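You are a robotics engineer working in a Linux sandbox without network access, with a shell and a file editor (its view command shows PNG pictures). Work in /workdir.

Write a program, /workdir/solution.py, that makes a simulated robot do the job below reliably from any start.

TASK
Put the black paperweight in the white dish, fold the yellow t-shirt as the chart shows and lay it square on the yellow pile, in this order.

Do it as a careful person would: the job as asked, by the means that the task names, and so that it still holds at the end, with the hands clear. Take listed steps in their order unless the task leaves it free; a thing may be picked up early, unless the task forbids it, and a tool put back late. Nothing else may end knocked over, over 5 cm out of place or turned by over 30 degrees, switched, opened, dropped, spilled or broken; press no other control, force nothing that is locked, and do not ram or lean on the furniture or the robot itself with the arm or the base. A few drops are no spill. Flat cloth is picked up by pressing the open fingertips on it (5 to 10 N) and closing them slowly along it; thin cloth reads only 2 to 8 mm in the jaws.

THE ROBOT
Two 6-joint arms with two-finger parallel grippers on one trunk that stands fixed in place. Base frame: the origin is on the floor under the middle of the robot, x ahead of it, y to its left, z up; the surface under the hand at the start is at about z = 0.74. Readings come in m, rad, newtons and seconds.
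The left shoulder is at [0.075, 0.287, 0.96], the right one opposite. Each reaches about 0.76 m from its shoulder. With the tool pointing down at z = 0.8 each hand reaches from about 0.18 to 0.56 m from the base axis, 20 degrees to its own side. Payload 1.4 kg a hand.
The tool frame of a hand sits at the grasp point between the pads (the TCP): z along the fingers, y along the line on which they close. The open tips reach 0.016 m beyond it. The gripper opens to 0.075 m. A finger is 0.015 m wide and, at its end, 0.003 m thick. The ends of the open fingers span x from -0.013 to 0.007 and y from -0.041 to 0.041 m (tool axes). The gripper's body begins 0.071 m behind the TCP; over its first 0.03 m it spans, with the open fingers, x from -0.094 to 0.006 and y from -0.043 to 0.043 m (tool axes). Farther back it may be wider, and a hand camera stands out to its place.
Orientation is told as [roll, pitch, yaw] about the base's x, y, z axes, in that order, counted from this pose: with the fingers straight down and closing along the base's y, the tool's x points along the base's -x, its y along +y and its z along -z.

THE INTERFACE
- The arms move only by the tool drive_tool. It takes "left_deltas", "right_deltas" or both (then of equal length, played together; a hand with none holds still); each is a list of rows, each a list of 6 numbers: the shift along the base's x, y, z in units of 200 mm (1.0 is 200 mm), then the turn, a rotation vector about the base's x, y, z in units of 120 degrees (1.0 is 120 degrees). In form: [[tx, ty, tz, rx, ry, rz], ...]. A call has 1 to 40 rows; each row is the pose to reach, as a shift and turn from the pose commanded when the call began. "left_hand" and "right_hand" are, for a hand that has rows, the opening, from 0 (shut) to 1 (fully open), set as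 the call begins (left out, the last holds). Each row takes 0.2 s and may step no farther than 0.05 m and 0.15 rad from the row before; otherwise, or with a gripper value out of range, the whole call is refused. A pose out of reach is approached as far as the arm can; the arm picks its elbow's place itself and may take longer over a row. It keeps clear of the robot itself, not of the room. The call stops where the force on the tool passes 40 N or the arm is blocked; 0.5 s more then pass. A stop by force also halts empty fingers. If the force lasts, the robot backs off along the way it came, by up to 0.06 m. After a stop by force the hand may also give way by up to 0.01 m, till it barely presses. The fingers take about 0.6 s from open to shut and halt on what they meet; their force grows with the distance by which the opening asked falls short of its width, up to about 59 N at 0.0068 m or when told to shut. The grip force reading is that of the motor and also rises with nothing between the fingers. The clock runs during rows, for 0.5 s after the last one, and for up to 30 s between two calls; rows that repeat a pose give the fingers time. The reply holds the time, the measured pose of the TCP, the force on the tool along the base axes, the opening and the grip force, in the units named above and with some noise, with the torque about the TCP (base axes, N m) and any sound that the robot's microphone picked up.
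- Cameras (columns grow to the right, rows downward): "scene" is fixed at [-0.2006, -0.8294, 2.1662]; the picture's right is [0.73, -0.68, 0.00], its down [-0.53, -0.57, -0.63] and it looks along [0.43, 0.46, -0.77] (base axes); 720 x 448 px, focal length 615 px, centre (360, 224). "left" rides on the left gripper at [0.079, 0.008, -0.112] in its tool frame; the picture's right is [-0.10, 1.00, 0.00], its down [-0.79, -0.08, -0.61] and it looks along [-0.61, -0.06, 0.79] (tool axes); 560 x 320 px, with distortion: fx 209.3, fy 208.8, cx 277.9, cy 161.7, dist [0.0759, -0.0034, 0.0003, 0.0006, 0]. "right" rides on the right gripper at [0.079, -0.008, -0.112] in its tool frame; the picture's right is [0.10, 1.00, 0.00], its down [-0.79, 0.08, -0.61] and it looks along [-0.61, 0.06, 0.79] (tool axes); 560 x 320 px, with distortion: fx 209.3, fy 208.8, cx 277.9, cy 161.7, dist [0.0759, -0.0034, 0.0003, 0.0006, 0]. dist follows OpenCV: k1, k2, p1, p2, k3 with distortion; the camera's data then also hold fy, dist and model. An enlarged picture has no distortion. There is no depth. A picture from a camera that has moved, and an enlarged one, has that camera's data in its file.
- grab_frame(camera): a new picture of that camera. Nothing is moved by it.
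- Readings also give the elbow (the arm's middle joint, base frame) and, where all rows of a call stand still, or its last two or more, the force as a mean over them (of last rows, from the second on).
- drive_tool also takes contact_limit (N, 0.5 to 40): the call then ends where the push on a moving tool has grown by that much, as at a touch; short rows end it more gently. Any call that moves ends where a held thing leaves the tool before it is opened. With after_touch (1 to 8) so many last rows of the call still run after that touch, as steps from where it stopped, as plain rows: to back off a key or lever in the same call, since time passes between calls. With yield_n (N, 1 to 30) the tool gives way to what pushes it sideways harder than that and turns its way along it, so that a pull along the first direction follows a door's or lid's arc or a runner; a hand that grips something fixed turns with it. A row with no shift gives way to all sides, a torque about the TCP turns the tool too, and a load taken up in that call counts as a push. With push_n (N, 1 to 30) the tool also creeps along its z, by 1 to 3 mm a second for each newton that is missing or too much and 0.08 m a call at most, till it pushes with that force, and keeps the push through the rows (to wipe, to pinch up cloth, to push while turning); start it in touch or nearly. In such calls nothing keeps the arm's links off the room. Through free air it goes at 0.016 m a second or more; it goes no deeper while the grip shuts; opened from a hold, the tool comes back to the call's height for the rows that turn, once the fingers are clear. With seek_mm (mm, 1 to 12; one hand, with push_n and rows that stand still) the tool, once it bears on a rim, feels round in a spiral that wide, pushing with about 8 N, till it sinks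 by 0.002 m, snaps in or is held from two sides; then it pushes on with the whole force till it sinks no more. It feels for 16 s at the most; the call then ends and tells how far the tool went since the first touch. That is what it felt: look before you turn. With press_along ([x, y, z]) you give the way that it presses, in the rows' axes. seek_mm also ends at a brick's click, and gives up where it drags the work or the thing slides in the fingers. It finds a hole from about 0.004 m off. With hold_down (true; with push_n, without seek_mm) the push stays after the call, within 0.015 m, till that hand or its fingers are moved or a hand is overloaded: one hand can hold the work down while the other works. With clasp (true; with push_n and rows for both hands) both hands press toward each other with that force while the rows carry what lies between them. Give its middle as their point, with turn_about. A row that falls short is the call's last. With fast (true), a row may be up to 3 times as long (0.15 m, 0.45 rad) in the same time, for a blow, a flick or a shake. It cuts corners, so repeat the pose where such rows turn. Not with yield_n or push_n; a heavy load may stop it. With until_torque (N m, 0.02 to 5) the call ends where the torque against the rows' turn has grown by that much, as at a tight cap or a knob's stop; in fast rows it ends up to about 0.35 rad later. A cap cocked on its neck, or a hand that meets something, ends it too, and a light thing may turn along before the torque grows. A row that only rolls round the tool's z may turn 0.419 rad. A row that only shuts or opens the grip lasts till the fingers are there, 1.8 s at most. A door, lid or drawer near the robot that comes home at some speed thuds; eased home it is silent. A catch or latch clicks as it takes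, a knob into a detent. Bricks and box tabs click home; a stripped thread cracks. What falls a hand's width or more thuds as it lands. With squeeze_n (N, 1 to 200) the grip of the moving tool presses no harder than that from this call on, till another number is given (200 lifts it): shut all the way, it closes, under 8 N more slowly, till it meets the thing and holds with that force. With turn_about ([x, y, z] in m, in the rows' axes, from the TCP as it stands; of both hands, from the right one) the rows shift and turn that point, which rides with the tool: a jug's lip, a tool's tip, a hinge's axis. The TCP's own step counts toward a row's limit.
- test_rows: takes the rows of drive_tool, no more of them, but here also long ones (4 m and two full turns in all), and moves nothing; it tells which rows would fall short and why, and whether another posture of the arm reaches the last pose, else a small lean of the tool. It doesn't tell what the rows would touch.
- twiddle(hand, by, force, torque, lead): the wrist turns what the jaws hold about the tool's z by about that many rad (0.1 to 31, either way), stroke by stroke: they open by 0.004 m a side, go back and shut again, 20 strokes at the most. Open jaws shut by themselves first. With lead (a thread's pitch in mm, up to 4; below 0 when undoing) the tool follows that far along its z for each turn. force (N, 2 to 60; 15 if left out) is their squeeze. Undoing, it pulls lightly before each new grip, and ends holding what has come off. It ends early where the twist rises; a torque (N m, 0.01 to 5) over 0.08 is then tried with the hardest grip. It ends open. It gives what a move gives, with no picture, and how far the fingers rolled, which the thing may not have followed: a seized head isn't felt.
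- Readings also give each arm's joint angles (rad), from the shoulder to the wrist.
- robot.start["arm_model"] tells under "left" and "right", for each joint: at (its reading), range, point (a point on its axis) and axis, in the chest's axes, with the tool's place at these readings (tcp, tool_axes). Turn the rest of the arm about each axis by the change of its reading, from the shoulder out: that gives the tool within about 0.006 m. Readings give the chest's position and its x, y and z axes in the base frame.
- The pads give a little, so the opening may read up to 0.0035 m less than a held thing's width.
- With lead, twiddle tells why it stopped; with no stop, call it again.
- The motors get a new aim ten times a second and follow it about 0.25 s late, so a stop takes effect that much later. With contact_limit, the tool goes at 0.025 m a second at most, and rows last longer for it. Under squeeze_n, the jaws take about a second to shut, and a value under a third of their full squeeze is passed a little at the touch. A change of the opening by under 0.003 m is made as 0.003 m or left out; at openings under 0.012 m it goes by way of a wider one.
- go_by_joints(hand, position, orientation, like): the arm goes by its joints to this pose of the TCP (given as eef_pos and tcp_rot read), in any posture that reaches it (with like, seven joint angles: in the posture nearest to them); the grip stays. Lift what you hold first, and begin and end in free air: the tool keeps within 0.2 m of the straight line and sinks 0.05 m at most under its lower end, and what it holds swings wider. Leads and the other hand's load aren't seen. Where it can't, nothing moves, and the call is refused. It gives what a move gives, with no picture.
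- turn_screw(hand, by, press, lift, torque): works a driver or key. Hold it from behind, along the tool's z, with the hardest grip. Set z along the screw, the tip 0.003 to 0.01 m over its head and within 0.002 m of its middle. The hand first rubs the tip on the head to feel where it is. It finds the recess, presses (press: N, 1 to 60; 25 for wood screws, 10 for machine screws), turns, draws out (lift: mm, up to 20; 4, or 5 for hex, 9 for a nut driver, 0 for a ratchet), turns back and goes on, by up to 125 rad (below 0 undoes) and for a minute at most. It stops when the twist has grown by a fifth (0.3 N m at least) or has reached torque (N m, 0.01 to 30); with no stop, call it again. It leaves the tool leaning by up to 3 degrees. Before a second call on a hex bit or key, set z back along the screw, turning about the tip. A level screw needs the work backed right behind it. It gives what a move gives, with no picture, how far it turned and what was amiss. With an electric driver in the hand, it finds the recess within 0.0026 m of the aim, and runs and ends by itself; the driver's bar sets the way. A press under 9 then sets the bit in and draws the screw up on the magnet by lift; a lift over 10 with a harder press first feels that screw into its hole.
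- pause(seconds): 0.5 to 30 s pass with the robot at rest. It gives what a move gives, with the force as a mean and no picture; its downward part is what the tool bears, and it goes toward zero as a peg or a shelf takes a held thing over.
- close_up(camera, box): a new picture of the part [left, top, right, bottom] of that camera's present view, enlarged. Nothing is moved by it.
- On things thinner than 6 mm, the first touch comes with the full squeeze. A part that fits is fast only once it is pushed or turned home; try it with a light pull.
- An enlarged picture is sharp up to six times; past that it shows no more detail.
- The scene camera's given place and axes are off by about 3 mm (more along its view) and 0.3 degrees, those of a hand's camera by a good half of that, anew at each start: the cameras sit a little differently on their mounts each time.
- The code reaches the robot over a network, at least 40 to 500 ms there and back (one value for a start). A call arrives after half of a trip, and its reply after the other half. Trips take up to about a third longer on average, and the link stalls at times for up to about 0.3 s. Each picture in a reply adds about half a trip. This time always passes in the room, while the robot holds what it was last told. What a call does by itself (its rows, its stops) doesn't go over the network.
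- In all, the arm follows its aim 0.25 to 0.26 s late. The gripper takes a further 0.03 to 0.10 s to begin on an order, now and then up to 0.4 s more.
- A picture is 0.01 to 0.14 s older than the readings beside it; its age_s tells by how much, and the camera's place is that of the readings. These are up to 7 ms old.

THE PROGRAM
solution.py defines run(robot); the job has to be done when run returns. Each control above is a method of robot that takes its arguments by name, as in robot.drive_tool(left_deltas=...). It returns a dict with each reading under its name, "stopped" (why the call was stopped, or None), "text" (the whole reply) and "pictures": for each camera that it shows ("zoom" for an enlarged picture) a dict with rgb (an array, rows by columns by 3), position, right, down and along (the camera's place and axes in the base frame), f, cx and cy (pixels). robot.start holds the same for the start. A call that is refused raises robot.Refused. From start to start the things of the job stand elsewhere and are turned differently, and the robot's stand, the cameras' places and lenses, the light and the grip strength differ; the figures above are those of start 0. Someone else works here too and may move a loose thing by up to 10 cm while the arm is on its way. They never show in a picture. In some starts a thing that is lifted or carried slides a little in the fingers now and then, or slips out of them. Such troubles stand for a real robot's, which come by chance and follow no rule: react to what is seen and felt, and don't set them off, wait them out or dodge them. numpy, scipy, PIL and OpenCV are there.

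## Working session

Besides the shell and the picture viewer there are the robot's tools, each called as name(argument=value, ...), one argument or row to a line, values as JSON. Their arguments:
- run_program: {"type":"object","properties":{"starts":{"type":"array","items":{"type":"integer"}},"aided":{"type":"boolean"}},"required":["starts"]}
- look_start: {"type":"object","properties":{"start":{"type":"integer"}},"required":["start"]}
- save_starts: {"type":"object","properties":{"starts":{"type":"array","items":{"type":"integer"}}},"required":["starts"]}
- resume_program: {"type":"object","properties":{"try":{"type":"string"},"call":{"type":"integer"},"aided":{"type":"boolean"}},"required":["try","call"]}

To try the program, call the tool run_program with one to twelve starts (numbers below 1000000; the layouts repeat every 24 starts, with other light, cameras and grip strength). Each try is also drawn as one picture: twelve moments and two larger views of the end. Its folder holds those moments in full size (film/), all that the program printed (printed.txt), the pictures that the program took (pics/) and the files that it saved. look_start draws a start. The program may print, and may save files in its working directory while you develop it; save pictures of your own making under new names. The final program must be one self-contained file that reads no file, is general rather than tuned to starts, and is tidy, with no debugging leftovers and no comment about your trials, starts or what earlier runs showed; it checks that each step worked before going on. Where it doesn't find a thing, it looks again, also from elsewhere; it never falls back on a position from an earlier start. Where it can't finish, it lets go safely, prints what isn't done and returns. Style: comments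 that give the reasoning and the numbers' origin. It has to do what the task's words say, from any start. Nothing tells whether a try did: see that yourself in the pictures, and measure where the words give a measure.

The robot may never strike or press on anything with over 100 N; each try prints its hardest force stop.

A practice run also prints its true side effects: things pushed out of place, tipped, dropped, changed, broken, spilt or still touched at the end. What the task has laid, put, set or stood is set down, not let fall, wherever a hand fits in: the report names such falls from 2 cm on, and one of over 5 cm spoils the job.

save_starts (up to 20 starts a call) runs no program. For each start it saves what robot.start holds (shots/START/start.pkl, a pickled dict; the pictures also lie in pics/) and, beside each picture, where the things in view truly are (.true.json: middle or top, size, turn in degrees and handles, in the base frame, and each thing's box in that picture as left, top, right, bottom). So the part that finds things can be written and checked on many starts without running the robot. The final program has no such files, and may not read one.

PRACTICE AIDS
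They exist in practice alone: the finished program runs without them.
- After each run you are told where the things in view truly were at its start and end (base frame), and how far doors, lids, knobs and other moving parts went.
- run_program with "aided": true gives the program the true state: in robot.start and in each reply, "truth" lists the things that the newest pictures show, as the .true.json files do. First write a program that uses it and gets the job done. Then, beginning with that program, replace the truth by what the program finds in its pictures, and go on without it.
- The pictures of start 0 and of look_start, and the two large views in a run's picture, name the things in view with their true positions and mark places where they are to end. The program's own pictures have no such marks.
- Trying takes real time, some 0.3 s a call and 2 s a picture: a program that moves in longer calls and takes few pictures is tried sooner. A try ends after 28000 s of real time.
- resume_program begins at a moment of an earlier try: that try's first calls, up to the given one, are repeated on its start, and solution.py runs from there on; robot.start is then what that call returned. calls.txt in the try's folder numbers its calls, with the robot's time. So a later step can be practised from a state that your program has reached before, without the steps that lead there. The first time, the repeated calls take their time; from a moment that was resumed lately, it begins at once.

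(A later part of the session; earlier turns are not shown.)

```bash
cd /workdir && ls dev && wc -l dev/*.py && cat dev/build.py && cat dev/core.py
```

```text
an12.py
an9.py
build.py
camfit.py
camfit2.py
camfit3.py
camfit4.py
cols.py
core.py
dbg.py
dry.py
e1.py
e10.py
e11.py
e12.py
e13.py
e14.py
e15.py
e16.py
e17.py
e18.py
e19.py
e2.py
e20.py
e21.py
e22.py
e23.py
e24.py
e25.py
e26.py
e27.py
e28.py
e29.py
e3.py
e30.py
e31.py
e4.py
e5.py
e6.py
e7.py
e8.py
e9.py
ed.py
find.py
fitcal.py
fitcal2.py
fitcal3.py
gfit.py
gfit2.py
grid.py
job1.py
job2.py
job3.py
job4.py
job5.py
kin.py
late.py
lg.sh
lib0.py
lib1.py
off.py
pin.sh
pks.py
rect.py
see.py
sh.py
sheet.py
side2.py
side3.py
side4.py
side5.py
sm.sh
spheres.pkl
steps.py
t1.py
tmpl.py
var.py
zs.py
    23 dev/an12.py
    17 dev/an9.py
    14 dev/build.py
    58 dev/camfit.py
    43 dev/camfit2.py
    45 dev/camfit3.py
    46 dev/camfit4.py
    11 dev/cols.py
   543 dev/core.py
    90 dev/dbg.py
    66 dev/dry.py
    24 dev/e1.py
    12 dev/e10.py
     6 dev/e11.py
    20 dev/e12.py
     4 dev/e13.py
    11 dev/e14.py
    10 dev/e15.py
    12 dev/e16.py
     9 dev/e17.py
     8 dev/e18.py
     8 dev/e19.py
    32 dev/e2.py
    12 dev/e20.py
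    38 dev/e21.py
     4 dev/e22.py
     6 dev/e23.py
    15 dev/e24.py
     7 dev/e25.py
     5 dev/e26.py
     7 dev/e27.py
     7 dev/e28.py
    22 dev/e29.py
    15 dev/e3.py
    31 dev/e30.py
     7 dev/e31.py
    32 dev/e4.py
    27 dev/e5.py
    19 dev/e6.py
    61 dev/e7.py
    28 dev/e8.py
    30 dev/e9.py
     2 dev/ed.py
     8 dev/find.py
    23 dev/fitcal.py
    36 dev/fitcal2.py
    19 dev/fitcal3.py
    27 dev/gfit.py
    36 dev/gfit2.py
    19 dev/grid.py
   174 dev/job1.py
   253 dev/job2.py
    98 dev/job3.py
   172 dev/job4.py
    35 dev/job5.py
    31 dev/kin.py
    87 dev/late.py
    70 dev/lib0.py
   122 dev/lib1.py
    41 dev/off.py
    12 dev/pks.py
    27 dev/rect.py
   121 dev/see.py
    12 dev/sh.py
    18 dev/sheet.py
    30 dev/side2.py
    65 dev/side3.py
    59 dev/side4.py
    55 dev/side5.py
    86 dev/steps.py
    18 dev/t1.py
    28 dev/tmpl.py
     1 dev/var.py
     8 dev/zs.py
  3278 total
import sys,glob,pickle,os,json
K={}
for d in glob.glob('/workdir/shots/*/start.pkl'):
    st=pickle.load(open(d,'rb')); K[int(d.split('/')[-2])]=list(st['left_eef_pos'])+list(st['right_eef_pos'])
names=[a for a in sys.argv[1:] if not a.startswith('@')]; cal=[a[1:] for a in sys.argv[1:] if a.startswith('@')]
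C=dict(json.load(open(f'/workdir/runs/{cal[0]}/cal.json')),start=int(cal[0].split('start')[1])) if cal else None
s=''.join(open(f'/workdir/dev/{n}.py').read() for n in names).replace('__KEYS__',repr(K)).replace('__CAL__',repr(C))
if 'def main(' in s: s+='''
def run(robot):
    try: main(robot)
    except Exception:
        import traceback; open('log.txt','a').write('CRASH '+traceback.format_exc())
'''
compile(s,'solution.py','exec'); open('/workdir/solution.py','w').write(s)
import re
from collections import namedtuple
from contextlib import suppress
from itertools import chain

import cv2
import numpy as np
from scipy.optimize import least_squares
from scipy.spatial import cKDTree
from scipy.spatial.transform import Rotation

LEFT, RIGHT = "left", "right"
SIDE = {LEFT: 1, RIGHT: -1}
TABLE = 0.74
# Empty fingertips travel this high: 0.035 m over the paperweight on the pile.
CLEAR_HEIGHT = 0.84
FULL_OPENING = 0.075
UP = np.array([0.0, 0.0, 1.0])
# Tool axes with the fingers straight down and closing along the base's y.
FINGERS_DOWN = np.diag([-1.0, 1.0, -1.0])
# The middle of the fingers' ends, in the tool frame (from the robot's description).
TIP = np.array([-0.003, 0.0, 0.016])
# From there to the hand's camera, and the middle of what it sees past the fingers.
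CAMERA = np.array([0.082, 0.0, -0.128])
CLEAR_VIEW = np.array([-0.28, 0.0, 0.96])

# The joints act as springs (N m/rad) behind dry friction, which leaves each so many
# rad short of its aim. Both follow from comparing the commands with the readings.
STIFFNESS = np.array([80.0, 80.0, 80.0, 13.0, 10.0, 10.0])
FRICTION = np.array([0.003, 0.020, 0.012, 0.010, 0.011, 0.011])

# A goal for a hand: where the fingertips truly are, the tool's axes, and how hard (N)
# the tips press down.
Pose = namedtuple("Pose", "tip axes press", defaults=[0.0])
FELL_SHORT = "the robot kept clear of itself and fell short"


class Trouble(Exception):
    """A step did not work and cannot be put right."""


class OutOfReach(Trouble):
    """No posture of the arm gives the pose."""


def vec(*values):
    return np.array(values, float)


def unit(v):
    return v / np.linalg.norm(v)


def rotation(rotvec):
    return cv2.Rodrigues(np.asarray(rotvec, float))[0]


def turn_between(a, b):
    """The rotation vector that takes the axes a to the axes b."""
    return Rotation.from_matrix(b @ a.T).as_rotvec()


def heading(degrees):
    return vec(np.cos(np.radians(degrees)), np.sin(np.radians(degrees)), 0)


def bearing(v):
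    return np.degrees(np.arctan2(v[1], v[0]))


def tool_axes(yaw, tilt=0.0, roll=0.0):
    """Fingers down, their tips swung toward the heading yaw by tilt and to its left by
    roll (degrees). With no roll the jaws close on a level line across that heading."""
    turn = Rotation.from_euler("ZXY", [yaw, roll, -tilt], degrees=True)
    return turn.as_matrix() @ FINGERS_DOWN


def lean(toward, tilt):
    """The turn that swings the fingertips toward this heading by tilt (degrees)."""
    return rotation(heading(toward - 90) * np.radians(tilt))


def touching(pose):
    """The pose with the lowest corner of the fingers' ends where their middle was."""
    return Pose(pose.tip + pose.axes[:, 0] * 0.008 * np.clip(pose.axes[2, 0] / 0.15, -1, 1), pose.axes)


def raised(pose, height):
    return Pose(pose.tip + height * UP, pose.axes)


class Frame:
    """A place on the table: u runs along the heading yaw, v to its left."""

    def __init__(self, x, y, yaw):
        self.origin, self.yaw = vec(x, y, TABLE), yaw
        self.u, self.v = heading(yaw), heading(yaw + 90)

    def __call__(self, u, v, height=0.0):
        return self.origin + u * self.u + v * self.v + height * UP

    def local(self, points):
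        return (np.asarray(points) - self.origin) @ np.c_[self.u, self.v]


class Arm:
    """The kinematics of one arm, as read and as it truly is."""

    # The true arm differs from the read one by an offset of each joint (6 values), by
    # a shift of the fingertips in mid reach (3) and one of the camera on its mount (3).
    # These are their usual sizes, from the robot's description.
    USUAL_ERROR = np.r_[np.radians([0.8, 0.8, 0.8, 2.5, 2.5, 2.0]), 0.005, 0.005, 0.0015, [0.002] * 3]

    def __init__(self, name, model, chest):
        self.name = name
        self.joints = [i for i, (low, high) in enumerate(model["range"]) if high > low]
        self.zero, self.limits, self.points, self.axes = (
            np.array(model[key])[self.joints] for key in ("at", "range", "point", "axis"))
        self.points = self.points + chest
        self.axes /= np.linalg.norm(self.axes, axis=1, keepdims=True)
        self.tcp = np.array(model["tcp"]) + chest
        self.tool = Rotation.from_matrix(np.array(model["tool_axes"]).T).as_matrix()
        self.base = self.points[0] * [1, 1, 0]
        self.error = np.zeros(12)
        self.mid_jacobian = np.zeros((3, 6))
        ahead = -20 * SIDE[name]
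        self.mid, _ = self.solve(Pose(self.base + 0.45 * heading(ahead) + TABLE * UP, tool_axes(ahead)), self.zero)
        self.mid_jacobian = self.read_pose(self.mid)[2][:3]

    def read_pose(self, q):
        """The TCP, the tool's axes and the fingertips' Jacobian that the readings q imply."""
        turn, shift, points, axes = np.eye(3), np.zeros(3), [], []
        for point, axis, angle in zip(self.points, self.axes, q - self.zero):
            points.append(turn @ point + shift)
            axes.append(turn @ axis)
            turn = turn @ rotation(axis * angle)
            shift = points[-1] - turn @ point
        tcp, tool, axes = turn @ self.tcp + shift, turn @ self.tool, np.array(axes)
        return tcp, tool, np.r_[np.cross(axes, tcp + tool @ TIP - np.array(points)).T, axes.T]

    def true_pose(self, q, error=None):
        """The true fingertips, tool axes and Jacobian at the readings q."""
        error = self.error if error is None else error
        tcp, tool, jacobian = self.read_pose(q + error[:6])
        return tcp + tool @ TIP + error[6:9] - self.mid_jacobian @ error[:6], tool, jacobian

    def solve(self, pose, q, margin=0.0, error=None):
        """The readings that bring the hand truly to the pose, and by how much they miss it."""
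        low, high = self.limits[:, 0] + margin, self.limits[:, 1] - margin
        # Under 0.6 rad the elbow is nearly straight, and the arm strays from its readings.
        low[2] = 0.6 + margin
        # Out of reach, the hand rather leans than leaves its place.
        weight = np.repeat([1.0, 0.05], 3)
        q = np.clip(q, low, high)
        for _ in range(40):
            tip, tool, jacobian = self.true_pose(q, error)
            miss = weight * np.r_[pose.tip - tip, turn_between(tool, pose.axes)]
            free = np.ones(6, bool)
            while True:
                usable = weight[:, None] * jacobian * free
                step = usable.T @ np.linalg.solve(usable @ usable.T + 1e-5 * np.eye(6), miss)
                blocked = free & (((q <= low) & (step < 0)) | ((q >= high) & (step > 0)))
                if not blocked.any():
                    break
                free &= ~blocked
            if np.abs(step).max() < 3e-4:
                break
            q = np.clip(q + step * min(1.0, 0.4 / np.abs(step).max()), low, high)
        return q, np.linalg.norm(miss)

    def reaches(self, pose):
        """Whether both the true joints and their readings keep clear of their limits."""
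        return (self.solve(pose, self.mid, 0.12, np.zeros(12))[1] < 2e-4
                and self.solve(pose, self.mid, 0.03)[1] < 2e-4)

    def bearing(self, point):
        return bearing(point - self.base)


class Hands:
    """Moves both arms through true fingertip poses."""

    def __init__(self, robot):
        self.robot, self.state = robot, dict(robot.start)
        chest = np.array(self.state["chest position"])
        self.arm = {h: Arm(h, self.state["arm_model"][h], chest) for h in SIDE}
        self.command, self.aim, self.lead, self.goal = {}, {}, {}, {}
        self.shut = dict.fromkeys(SIDE, False)
        for hand in SIDE:
            self.start_from_reading(hand)

    def call(self, control, **arguments):
        reply = getattr(self.robot, control)(**arguments)
        self.state.update(reply)
        return reply

    def angles(self, hand):
        return np.array(self.state[hand + "_joint angles"])[self.arm[hand].joints]

    def reading(self, hand):
        turn = Rotation.from_euler("xyz", self.state[hand + "_tcp_rot"]).as_matrix()
        return np.array(self.state[hand + "_eef_pos"]), turn @ FINGERS_DOWN

    def where(self, hand):
        return Pose(*self.arm[hand].true_pose(self.angles(hand))[:2])

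    def opening(self, hand):
        return self.state[hand + "_opening"]

    def holds(self, hand):
        """Two layers of cloth read 0.0014 m and more; empty jaws read under 0.0004 m."""
        return self.shut[hand] and self.opening(hand) > 0.0006

    def start_from_reading(self, hand):
        """At the start and after a stop the robot's command is its measured pose."""
        self.command[hand] = Pose(*self.reading(hand))
        self.aim[hand], self.lead[hand] = self.angles(hand), np.zeros(6)
        self.goal[hand] = self.where(hand)

    def take_stock(self, hand):
        """After a row that fell short the robot's command is unknown: this sets it anew."""
        self.command[hand] = Pose(*self.reading(hand))
        with suppress(self.robot.Refused):
            self.call("go_by_joints", hand=hand, position=list(self.state[hand + "_eef_pos"]),
                      orientation=list(self.state[hand + "_tcp_rot"]), like=list(self.state[hand + "_joint angles"]))

    def command_for(self, hand, pose):
        """The pose to command so that the soft joints end at the wanted one: each is
        led by its friction, and wound up by the torque that the press takes."""
        arm = self.arm[hand]
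        q, _ = arm.solve(pose, self.aim[hand])
        q = q - arm.true_pose(q)[2][2] * pose.press / STIFFNESS
        # The friction changes sides within the first 0.004 rad of a move.
        self.lead[hand] = np.clip(self.lead[hand] + (q - self.aim[hand]) / 0.002, -1, 1)
        self.aim[hand] = q
        return Pose(*arm.read_pose(q + FRICTION * self.lead[hand])[:2])

    def move(self, paths, speed=0.2, opening=None, rest=0, **options):
        """Takes the hands together through their lists of poses, at no more than speed
        (m/s), and stays for rest rows. The opening (m) is set first. Returns why the
        robot stopped short, or None."""
        paths = {h: [path] if isinstance(path, Pose) else path for h, path in paths.items()}
        commands = []
        for ends in zip(*paths.values()):
            starts = [self.goal[h] for h in paths]
            # A row lasts 0.2 s. A turn of 1 rad counts as a way of 0.25 m.
            way = max(max(np.linalg.norm(b.tip - a.tip), 0.25 * np.linalg.norm(turn_between(a.axes, b.axes)),
                          0.004 * abs(b.press - a.press)) for a, b in zip(starts, ends))
            steps = max(1, int(np.ceil(way / (0.2 * speed))))
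            commands += [{h: self.command_for(h, between(a, b, (i + 1) / steps)) for h, a, b in zip(paths, starts, ends)}
                         for i in range(steps)]
            self.goal.update(zip(paths, ends))
        commands += commands[-1:] * rest
        if opening is not None:
            options.update({hand + "_hand": opening / FULL_OPENING for hand in paths})
            self.shut.update(dict.fromkeys(paths, opening == 0))
        shortfalls = 0
        while commands:
            pending = list(commands)
            reply = self.call("drive_tool", **self.next_rows(commands), **options)
            stopped, short = reply["stopped"], re.search(r"out of reach.*?row (\d+)", reply["text"])
            if short and not stopped:
                # Such a row ends its call, but the poses after it may be within reach.
                for hand in paths:
                    self.take_stock(hand)
                commands, shortfalls = pending[int(short[1]):], shortfalls + 1
                if shortfalls == 3 or len(commands) <= rest:
                    stopped = FELL_SHORT
            if stopped:
                for hand in paths:
                    self.start_from_reading(hand)
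                return stopped
        return None

    def next_rows(self, commands):
        """Takes the rows of one call from the commands: up to 40, of 0.05 m and 0.15 rad at most."""
        origin = {hand: self.command[hand] for hand in commands[0]}
        rows = {hand + "_deltas": [] for hand in origin}
        for _ in range(40):
            if not commands:
                break
            steps = [(self.command[hand], command) for hand, command in commands[0].items()]
            parts = np.ceil(max(max(np.linalg.norm(b.tip - a.tip) / 0.049,
                                    np.linalg.norm(turn_between(a.axes, b.axes)) / 0.147, 1) for a, b in steps))
            for (hand, start), (a, b) in zip(origin.items(), steps):
                row = self.command[hand] = between(a, b, 1 / parts)
                rows[hand + "_deltas"].append(
                    np.r_[(row.tip - start.tip) / 0.2, turn_between(start.axes, row.axes) / np.radians(120)].tolist())
            if parts == 1:
                commands.pop(0)
        return rows

    def shift(self, hands, by, **options):
        return self.move({h: Pose(self.goal[h].tip + by, self.goal[h].axes) for h in hands}, **options)

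    def set_down(self):
        """Lowers whatever is held till it rests on something, lets go and rises."""
        holding = list(filter(self.holds, SIDE))
        if holding:
            # The limit lies above the joints' friction.
            self.move({h: raised(self.goal[h], TABLE + 0.01 - self.goal[h].tip[2]) for h in holding}, contact_limit=18)
            self.move({h: self.goal[h] for h in holding}, opening=FULL_OPENING, rest=2)
            self.shift(holding, 0.06 * UP)

    def come_down(self, goals, height, **options):
        """Goes down to this height over the goals and returns them, shifted by what the
        joints' friction left the hands short on the way: it does the same further down."""
        stopped = self.move({h: [raised(goal, height + more) for more in (0.03, 0.01)] for h, goal in goals.items()},
                            speed=0.1, **options)
        short = {h: self.goal[h].tip - self.where(h).tip for h in goals}
        if stopped or max(map(np.linalg.norm, short.values())) > 0.02:
            return None
        goals = {h: Pose(goal.tip + short[h] * [1, 1, 0], goal.axes) for h, goal in goals.items()}
        return None if self.move({h: raised(goal, height) for h, goal in goals.items()}, speed=0.1) else goals

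    def first_reached(self, hand, poses):
        pose = next(filter(self.arm[hand].reaches, poses), None)
        if pose is None:
            raise OutOfReach(f"the {hand} hand does not reach where it has to go")
        return pose

    def level(self, hand, tip, yaw, least=0.0, most=50.0):
        """The pose at tip with level jaws and the least tilt that the arm reaches."""
        return self.first_reached(hand, (Pose(tip, tool_axes(yaw, tilt)) for tilt in np.arange(least, most + 1, 2.5)))

    def leaning(self, hand, tip, axes):
        """The pose at tip with these axes, leant away from the shoulder as far as it takes."""
        away = self.arm[hand].bearing(tip)
        return self.first_reached(hand, (Pose(tip, lean(away, tilt) @ axes) for tilt in np.arange(0, 66, 2.5)))

    def look_at(self, hand, target, distance, yaw, tilt=0.0, opening=FULL_OPENING):
        """A view of the target from this distance, past the fingers."""
        leant = (lean(self.arm[hand].bearing(target), more) @ tool_axes(yaw, tilt) for more in np.arange(0, 66, 2.5))
        pose = self.first_reached(hand, (Pose(target - axes @ (distance * CLEAR_VIEW + CAMERA), axes) for axes in leant))
        self.travel({hand: pose}, opening=opening, rest=2)
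        return self.look(hand)

    def travel(self, goals, **options):
        """Takes empty hands to their goals, over all that lies on the table."""
        paths = {}
        for hand, goal in goals.items():
            start = self.goal[hand]
            paths[hand] = [raised(pose, max(0.0, CLEAR_HEIGHT - pose.tip[2])) for pose in (start, goal)] + [goal]
        if self.move(paths, speed=0.25, **options) not in (None, FELL_SHORT):
            raise Trouble("an arm was stopped on its way")

    def park(self, hand):
        self.travel({hand: self.level(hand, vec(0.3, 0.36 * SIDE[hand], 0.93), 0)})

    def look(self, hand):
        picture = self.call("grab_frame", camera=hand)["pictures"][hand]
        return View(picture, self.arm[hand], self.angles(hand), *self.reading(hand))


def between(a, b, share):
    return Pose(a.tip + share * (b.tip - a.tip), rotation(share * turn_between(a.axes, b.axes)) @ a.axes,
                a.press + share * (b.press - a.press))


# ---------------------------------------------------------------------------- seeing

# Lack of blue, as a share of the brightness: about 0.28 on the cloth and under 0.08 on
# the table, whatever the light. The cloth's edge is half way.
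YELLOW = 0.165


def sample(image, pixels):
    """The image's values at these (column, row) places; pixel centres lie at halves."""
    at = np.asarray(pixels, np.float32) - 0.5
    flat = at.ndim == 2
    values = cv2.remap(image, at[None] if flat else at, None, cv2.INTER_LINEAR, borderMode=cv2.BORDER_CONSTANT)
    return values[0] if flat else values


class View:
    """A picture of a hand camera, placed by the present calibration of its arm."""

    def __init__(self, picture, arm, angles, tcp, tool):
        self.arm, self.angles = arm, angles
        self.mount = tool.T @ (picture["position"] - tcp) - TIP
        self.mount_axes = tool.T @ np.c_[picture["right"], picture["down"], picture["along"]]
        self.lens = np.array([[picture["f"], 0, picture["cx"]],
                              [0, picture.get("fy", picture["f"]), picture["cy"]], [0, 0, 1]])
        self.distortion = np.array(picture.get("dist", np.zeros(5)), float)
        self.rgb = cv2.GaussianBlur(picture["rgb"].astype(np.float32), (0, 0), 0.7)
        red, green, blue = cv2.split(self.rgb)
        self.yellow = (np.minimum(red, 1.15 * green) - blue) / (red + green + blue + 30)
        self.yellow[green < 0.72 * red] = 0  # brown wood is no cloth
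        self.edge_rays, self.beside_rays = self.cloth_edges()

    def camera(self, error=None):
        error = self.arm.error if error is None else error
        tip, tool, _ = self.arm.true_pose(self.angles, error)
        return tip + tool @ (self.mount + error[9:]), tool @ self.mount_axes

    def rays(self, pixels):
        if not len(pixels):
            return np.zeros((0, 3))
        flat = cv2.undistortPoints(np.asarray(pixels, float).reshape(-1, 1, 2), self.lens, self.distortion)[:, 0]
        return np.c_[flat, np.ones(len(flat))]

    def on_plane(self, rays, z, error=None):
        """Where the rays meet the height z; rays near the horizon end far away."""
        place, axes = self.camera(error)
        rays = rays @ axes.T
        return place + rays * ((place[2] - z) / np.maximum(-rays[:, 2], 0.05))[:, None]

    def pixels(self, points):
        place, axes = self.camera()
        seen = (points - place) @ axes
        flat = seen[..., :2] / np.maximum(seen[..., 2:], 1e-3)
        square = (flat ** 2).sum(-1, keepdims=True)
        # The tangential terms move a point by under half a pixel; past the picture's
        # corners the radial ones would fold back.
        k1, k2 = self.distortion[:2]
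        flat = flat * np.where(square < 4, 1 + k1 * square + k2 * square ** 2, 2)
        return flat * np.diag(self.lens)[:2] + self.lens[:2, 2]

    def cloth_edges(self):
        """Rays to where yellow cloth borders on the table, and to one pixel farther out."""
        contours, _ = cv2.findContours((self.yellow > YELLOW).astype(np.uint8), cv2.RETR_LIST, cv2.CHAIN_APPROX_NONE)
        points = [contour[::2, 0] + 0.5 for contour in contours if len(contour) > 60]
        if not points:
            return np.zeros((2, 0, 3))
        points = np.vstack(points)
        smooth = cv2.GaussianBlur(self.yellow, (0, 0), 1.2)
        outward = -np.c_[sample(cv2.Sobel(smooth, -1, 1, 0), points), sample(cv2.Sobel(smooth, -1, 0, 1), points)]
        outward /= np.linalg.norm(outward, axis=1, keepdims=True) + 1e-9
        here, next_out = sample(self.yellow, points), sample(self.yellow, points + outward)
        points = points + outward * np.clip((here - YELLOW) / np.maximum(here - next_out, 1e-3), 0, 1.5)[:, None]
        # The table is about 0.8 as bright as the cloth, the fingers in front of it 0.3.
        # A roll of cloth has a shadow beside it, up to 8 pixels wide.
        inside, good = sample(self.rgb, points - 3 * outward)[:, 1], False
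        for way in 3, 8:
            good = good | ((sample(self.rgb, points + way * outward)[:, 1] > 0.55 * inside)
                           & (sample(self.yellow, points + (way + 1) * outward) < 0.75 * YELLOW))
        good &= (points > 4).all(1) & (points < np.array(self.yellow.shape[::-1]) - 4).all(1)
        return self.rays(points[good]), self.rays(points[good] + outward[good])

    def outline(self, low, high):
        """The cloth's edges in the base frame, for cloth that bulges between the heights
        low and high: the camera sees the foot of a side that faces it, else the top.
        Gives the points, their outward normals and the size of a pixel across each."""
        place = self.camera()[0]
        points = self.on_plane(self.edge_rays, high)
        along = np.cross(self.edge_rays, np.c_[(self.beside_rays - self.edge_rays)[:, 1::-1] * [1, -1], 0 * points[:, 0]])
        normals = along @ self.camera()[1].T * [1, 1, 0]
        across = self.on_plane(self.beside_rays, high) - points
        pixel = (across * normals).sum(1) / (np.linalg.norm(normals, axis=1) + 1e-12)
        normals = normals * (np.sign(pixel) / (np.linalg.norm(normals, axis=1) + 1e-12))[:, None]
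        heights = np.where(((place - points) * normals).sum(1) > 0, low, high)
        return self.on_plane(self.edge_rays, heights), normals, np.abs(pixel) + 1e-9


class Shape:
    """A symmetric outline, as close points with their outward normals."""

    def __init__(self, left_half):
        self.corners = np.array(left_half + [(u, -v) for u, v in left_half[::-1]], float)
        points, normals = [], []
        for a, b in zip(self.corners, np.roll(self.corners, -1, axis=0)):
            count = max(1, int(np.linalg.norm(b - a) / 0.002))
            points += [a + (b - a) * (i + 0.5) / count for i in range(count)]
            normals += [unit(vec(a[1] - b[1], b[0] - a[0]))] * count
        self.points, self.normals = np.array(points), np.array(normals)
        # Edges that face another way count as farther off: 0.03 m for a radian.
        self.tree = cKDTree(np.c_[self.points, 0.03 * self.normals])

    def match(self, frame, points, normals, gate):
        """Which edge points lie within gate of this outline, and the nearest place on it."""
        local, facing = frame.local(points), frame.local(frame.origin + normals)
        nearest = self.tree.query(np.c_[local, 0.03 * facing])[1]
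        good = np.linalg.norm(local - self.points[nearest], axis=1) < gate
        return good & ((facing * self.normals[nearest]).sum(1) > 0.8), nearest


# Half of the flat shirt's outline (u from the hem, v from the middle), as the cameras
# measure it: hem corner, armpit, cuff, shoulder, collar.
HALF_SHIRT = [(0, 0.1668), (0.262, 0.1672), (0.249, 0.205), (0.341, 0.262), (0.392, 0.180), (0.420, 0.108),
              (0.432, 0.078), (0.446, 0.055), (0.439, 0.036), (0.434, 0.015)]
FLAT_SHIRT = Shape(HALF_SHIRT)
SHIRT_HEIGHTS = TABLE + 0.001, TABLE + 0.004


def calibrate(views, shirt, gates):
    """Fits the flat shirt's place and the errors of the arms to the views together.
    Returns the shirt's frame and the number of edge points that agree with it."""
    arms = list({view.arm.name: view.arm for view in views}.values())
    usual = np.tile(Arm.USUAL_ERROR, len(arms))
    for gate in gates:
        matches = []
        for view in views:
            points, normals, pixel = view.outline(*SHIRT_HEIGHTS)
            good, nearest = FLAT_SHIRT.match(shirt, points, normals, gate + 2 * pixel)
            # Neighbouring points err alike, so each counts as much less sure than a pixel.
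            doubt = 4 * np.hypot(pixel[good], 0.001)
            matches.append((view, view.edge_rays[good], points[good, 2], nearest[good], doubt))

        def misfit(x):
            frame, errors = Frame(*x[:3]), dict(zip(arms, x[3:].reshape(-1, 12)))
            parts = []
            for view, rays, heights, nearest, doubt in matches:
                off = frame.local(view.on_plane(rays, heights, errors[view.arm])) - FLAT_SHIRT.points[nearest]
                off = (off * FLAT_SHIRT.normals[nearest]).sum(1)
                parts.append(off / doubt / (1 + (3 * off / gate) ** 2) ** 0.25)
            return np.concatenate(parts + [x[3:] / usual])

        x = np.concatenate([shirt.origin[:2], [shirt.yaw]] + [arm.error for arm in arms])
        x = least_squares(misfit, x, x_scale=np.r_[0.01, 0.01, 1.0, usual], max_nfev=3).x
        shirt = Frame(*x[:3])
        for arm, error in zip(arms, x[3:].reshape(-1, 12)):
            arm.error = error
    return shirt, [len(match[1]) for match in matches]


def refit(shape, frame, views, near, gates=(0.03, 0.015, 0.006, 0.004), heights=SHIRT_HEIGHTS):
    """Moves the frame until the part of the shape for which near(u, v) holds lies on the
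    edges seen. Returns the new frame and the share of that part that was found."""
    points, normals, pixel = map(np.concatenate, zip(*(view.outline(*heights) for view in views)))
    wanted = near(*shape.points.T)
    pivot = shape.points[wanted].mean(0)
    start = frame

    def placed(x):
        turned = Frame(0, 0, start.yaw + x[2])
        return Frame(*(start(*pivot) - turned(*pivot))[:2] + x[:2], turned.yaw)

    x = np.zeros(3)
    for gate in gates:
        good, nearest = shape.match(placed(x), points, normals, gate + pixel)
        good &= wanted[nearest]

        def misfit(x):
            off = ((placed(x).local(points[good]) - shape.points[nearest[good]]) * shape.normals[nearest[good]]).sum(1)
            # A part is seldom more than 0.02 m and 10 degrees from where it was.
            return np.r_[off / (4 * np.hypot(pixel[good], 0.001)) / (1 + (3 * off / gate) ** 2) ** 0.25,
                         x / [0.02, 0.02, 10]]

        x = least_squares(misfit, x, x_scale=[0.01, 0.01, 5], max_nfev=5).x
    if not good.any():
        return frame, 0.0
    found = cKDTree(placed(x).local(points[good])).query(shape.points[wanted])[0] < 0.006
    return placed(x), found.mean()
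```

```bash
cd /workdir && cat dev/see.py
```

```text
def rough_place(shape, view, heights, yaws, middle, reach):
    """Where, within reach of middle, the shape best covers the cloth's edges in this view."""
    points, normals, _ = view.outline(*heights)
    near = np.linalg.norm(points - view.camera()[0], axis=1) < 0.65
    points, normals = points[near], normals[near]
    best, cell = (-1, None), 0.01
    bins = [np.arange(m - reach, m + reach, cell) for m in middle[:2]]
    # Each edge point votes for the places of the shape that would explain it.
    for yaw in yaws:
        axes = np.array([heading(yaw)[:2], heading(yaw + 90)[:2]])
        seen, known = np.nonzero(normals[:, :2] @ (shape.normals[::5] @ axes).T > 0.96)
        votes, xs, ys = np.histogram2d(*(points[seen, :2] - shape.points[::5][known] @ axes).T, bins=bins)
        votes = cv2.GaussianBlur(votes, (0, 0), 1.5)
        i, j = np.unravel_index(votes.argmax(), votes.shape)
        if votes[i, j] > best[0]:
            best = votes[i, j], Frame(xs[i] + cell / 2, ys[j] + cell / 2, yaw)
    return best[1]


def everywhere(u, v):
    return np.isfinite(u)


class Edges:
    """The cloth's edges in some views, to be measured along straight stretches."""

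    def __init__(self, views, heights):
        self.points, self.normals, _ = map(np.concatenate, zip(*(view.outline(*heights) for view in views)))

    def beyond(self, frame, u, v, facing, length=0.04, gate=0.04):
        """How far beyond (u, v) the edge lies that faces this way (degrees from u), or nan."""
        out, along = heading(facing)[:2], heading(facing + 90)[:2]
        local = frame.local(self.points) - (u, v)
        near = (np.abs(local @ along) < length / 2) & (np.abs(local @ out) < gate)
        near &= frame.local(frame.origin + self.normals) @ out > 0.7
        return np.median(local[near] @ out) if near.sum() > 2 else np.nan


# A shirt of the pile, from its middle, as the cameras measure it; the collar points along u.
PILE = Shape([(-0.112, 0.02), (-0.109, 0.06), (-0.103, 0.08), (-0.08, 0.086), (0, 0.089), (0.075, 0.09),
              (0.088, 0.086), (0.096, 0.07), (0.108, 0.052), (0.102, 0.033), (0.098, 0.012)])
OVER_PILE = 0.042
PILE_TOP = TABLE + OVER_PILE
PILE_HEIGHTS = TABLE + 0.01, TABLE + 0.032
DISH_SIZE = 0.1, 0.09
DISH_FLOOR, DISH_RIM = TABLE + 0.004, TABLE + 0.016
WEIGHT_WIDTH, WEIGHT_HEIGHT = 0.046, 0.024


def find_pile(view, middle, reach):
    pile = rough_place(PILE, view, PILE_HEIGHTS, range(-30, 31, 5), middle, reach)
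    pile, share = refit(PILE, pile, [view], everywhere, (0.02, 0.01, 0.006), PILE_HEIGHTS)
    dbg('pile',pile.origin[:2],round(pile.yaw,1),round(share,2))  #D
    return pile if share > 0.5 else None


def plan_view(view, middle, reach, z, cell):
    """The picture as seen from straight above at the height z, with rows along x and
    columns along y, and the place of each of its cells."""
    steps = np.arange(-reach, reach, cell)
    places = np.dstack(np.meshgrid(middle[0] + steps, middle[1] + steps, [z], indexing="ij"))
    return sample(view.rgb, view.pixels(places)), places


def find_dish(view, middle, reach, partly_hidden=False):
    """The middle of the dish's floor, found by the rim: a bright line on four sides."""
    cell = 0.002
    image, places = plan_view(view, middle, reach + 0.07, DISH_RIM, cell)
    white = np.log(image.min(2) + 5)
    # What is left when all that is narrower than 0.018 m is taken away, is no rim.
    lines = np.minimum(cv2.morphologyEx(white, cv2.MORPH_TOPHAT, np.ones((9, 9))), 0.15)
    x, y = np.meshgrid(*[cell * np.arange(-40, 41)] * 2, indexing="ij")
    coloured = cv2.blur(np.float32(image.min(2) < 0.65 * image.max(2)), (51, 51))
    within = (np.linalg.norm(places[..., :2] - middle[:2], axis=2) < reach) & (coloured < 0.12)
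    best = (0, None)
    for yaw in np.radians(np.arange(0, 180, 6)):
        local, sides = (x * np.cos(yaw) + y * np.sin(yaw), y * np.cos(yaw) - x * np.sin(yaw)), []
        for axis, sign in ((0, 1), (0, -1), (1, 1), (1, -1)):
            beyond = sign * local[axis] - DISH_SIZE[axis] / 2
            stretch = np.abs(local[1 - axis]) < DISH_SIZE[1 - axis] / 2 - 0.008
            rim, outside = (stretch * np.exp(-((beyond - at) / wide) ** 2)
                            for at, wide in ((-0.002, 0.002), (0.008, 0.004)))
            sides.append(cv2.filter2D(lines, -1, rim / rim.sum() - outside / outside.sum()))
        # The weaker sides count most: other things give one or two good lines, too.
        weights = [0, 0.45, 0.25, 0.1] if partly_hidden else [0.35, 0.35, 0.2, 0.1]
        score = np.tensordot(weights, np.sort(sides, axis=0), 1) * within
        at = np.unravel_index(score.argmax(), score.shape)
        if score[at] > best[0]:
            best = score[at], vec(*places[at][:2], DISH_FLOOR)
    dbg('dish',best[1],round(best[0],3))  #D
    # The dish scores 0.08 to 0.12. The chart's lines of text score up to 0.04, and up to
    # 0.055 where a side may be missing.
    return best[1] if best[0] > (0.075 if partly_hidden else 0.047) else None


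def find_weight(view, middle, reach, floor):
    """The middle of the paperweight's foot, if it stands at the height floor."""
    cell = 0.002
    image, places = plan_view(view, middle, reach + 0.05, floor + WEIGHT_HEIGHT / 2, cell)
    bright = image.max(2)
    bright[bright == 0] = np.median(bright)  # outside the picture
    bright = bright / (cv2.morphologyEx(bright, cv2.MORPH_CLOSE, np.ones((41, 41))) + 1e-3)
    # It is about a quarter as bright as all that it can stand on. The lower shares part
    # it from a shadow.
    darks = [cv2.morphologyEx(np.uint8(bright <= share), cv2.MORPH_CLOSE, np.ones((3, 3))) for share in (0.42, 0.34, 0.27)]
    best = (0.012, None)
    for contour in chain(*(cv2.findContours(dark, cv2.RETR_EXTERNAL, cv2.CHAIN_APPROX_SIMPLE)[0] for dark in darks)):
        hull = cv2.convexHull(contour)
        (column, row), sides, _ = cv2.minAreaRect(hull)
        centre = places[0, 0] + cell * vec(row, column, 0)
        # Seen aslant it is longer by its height, and its nearer top looks larger.
        sight = centre - view.camera()[0]
        long = WEIGHT_WIDTH + WEIGHT_HEIGHT * np.linalg.norm(sight[:2] / sight[2])
        misfit = np.abs(cell * np.sort(sides) - (WEIGHT_WIDTH, long)) @ (1, 0.5)
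        whole = hull.min() > 0 and hull.max() < len(bright) - 1
        if misfit < best[0] and whole and cv2.contourArea(contour) > 0.7 * cv2.contourArea(hull):
            best = misfit, vec(*(centre - 0.003 * unit(sight))[:2], floor)
    dbg('weight',best[1],round(best[0],4))  #D
    return best[1]
```

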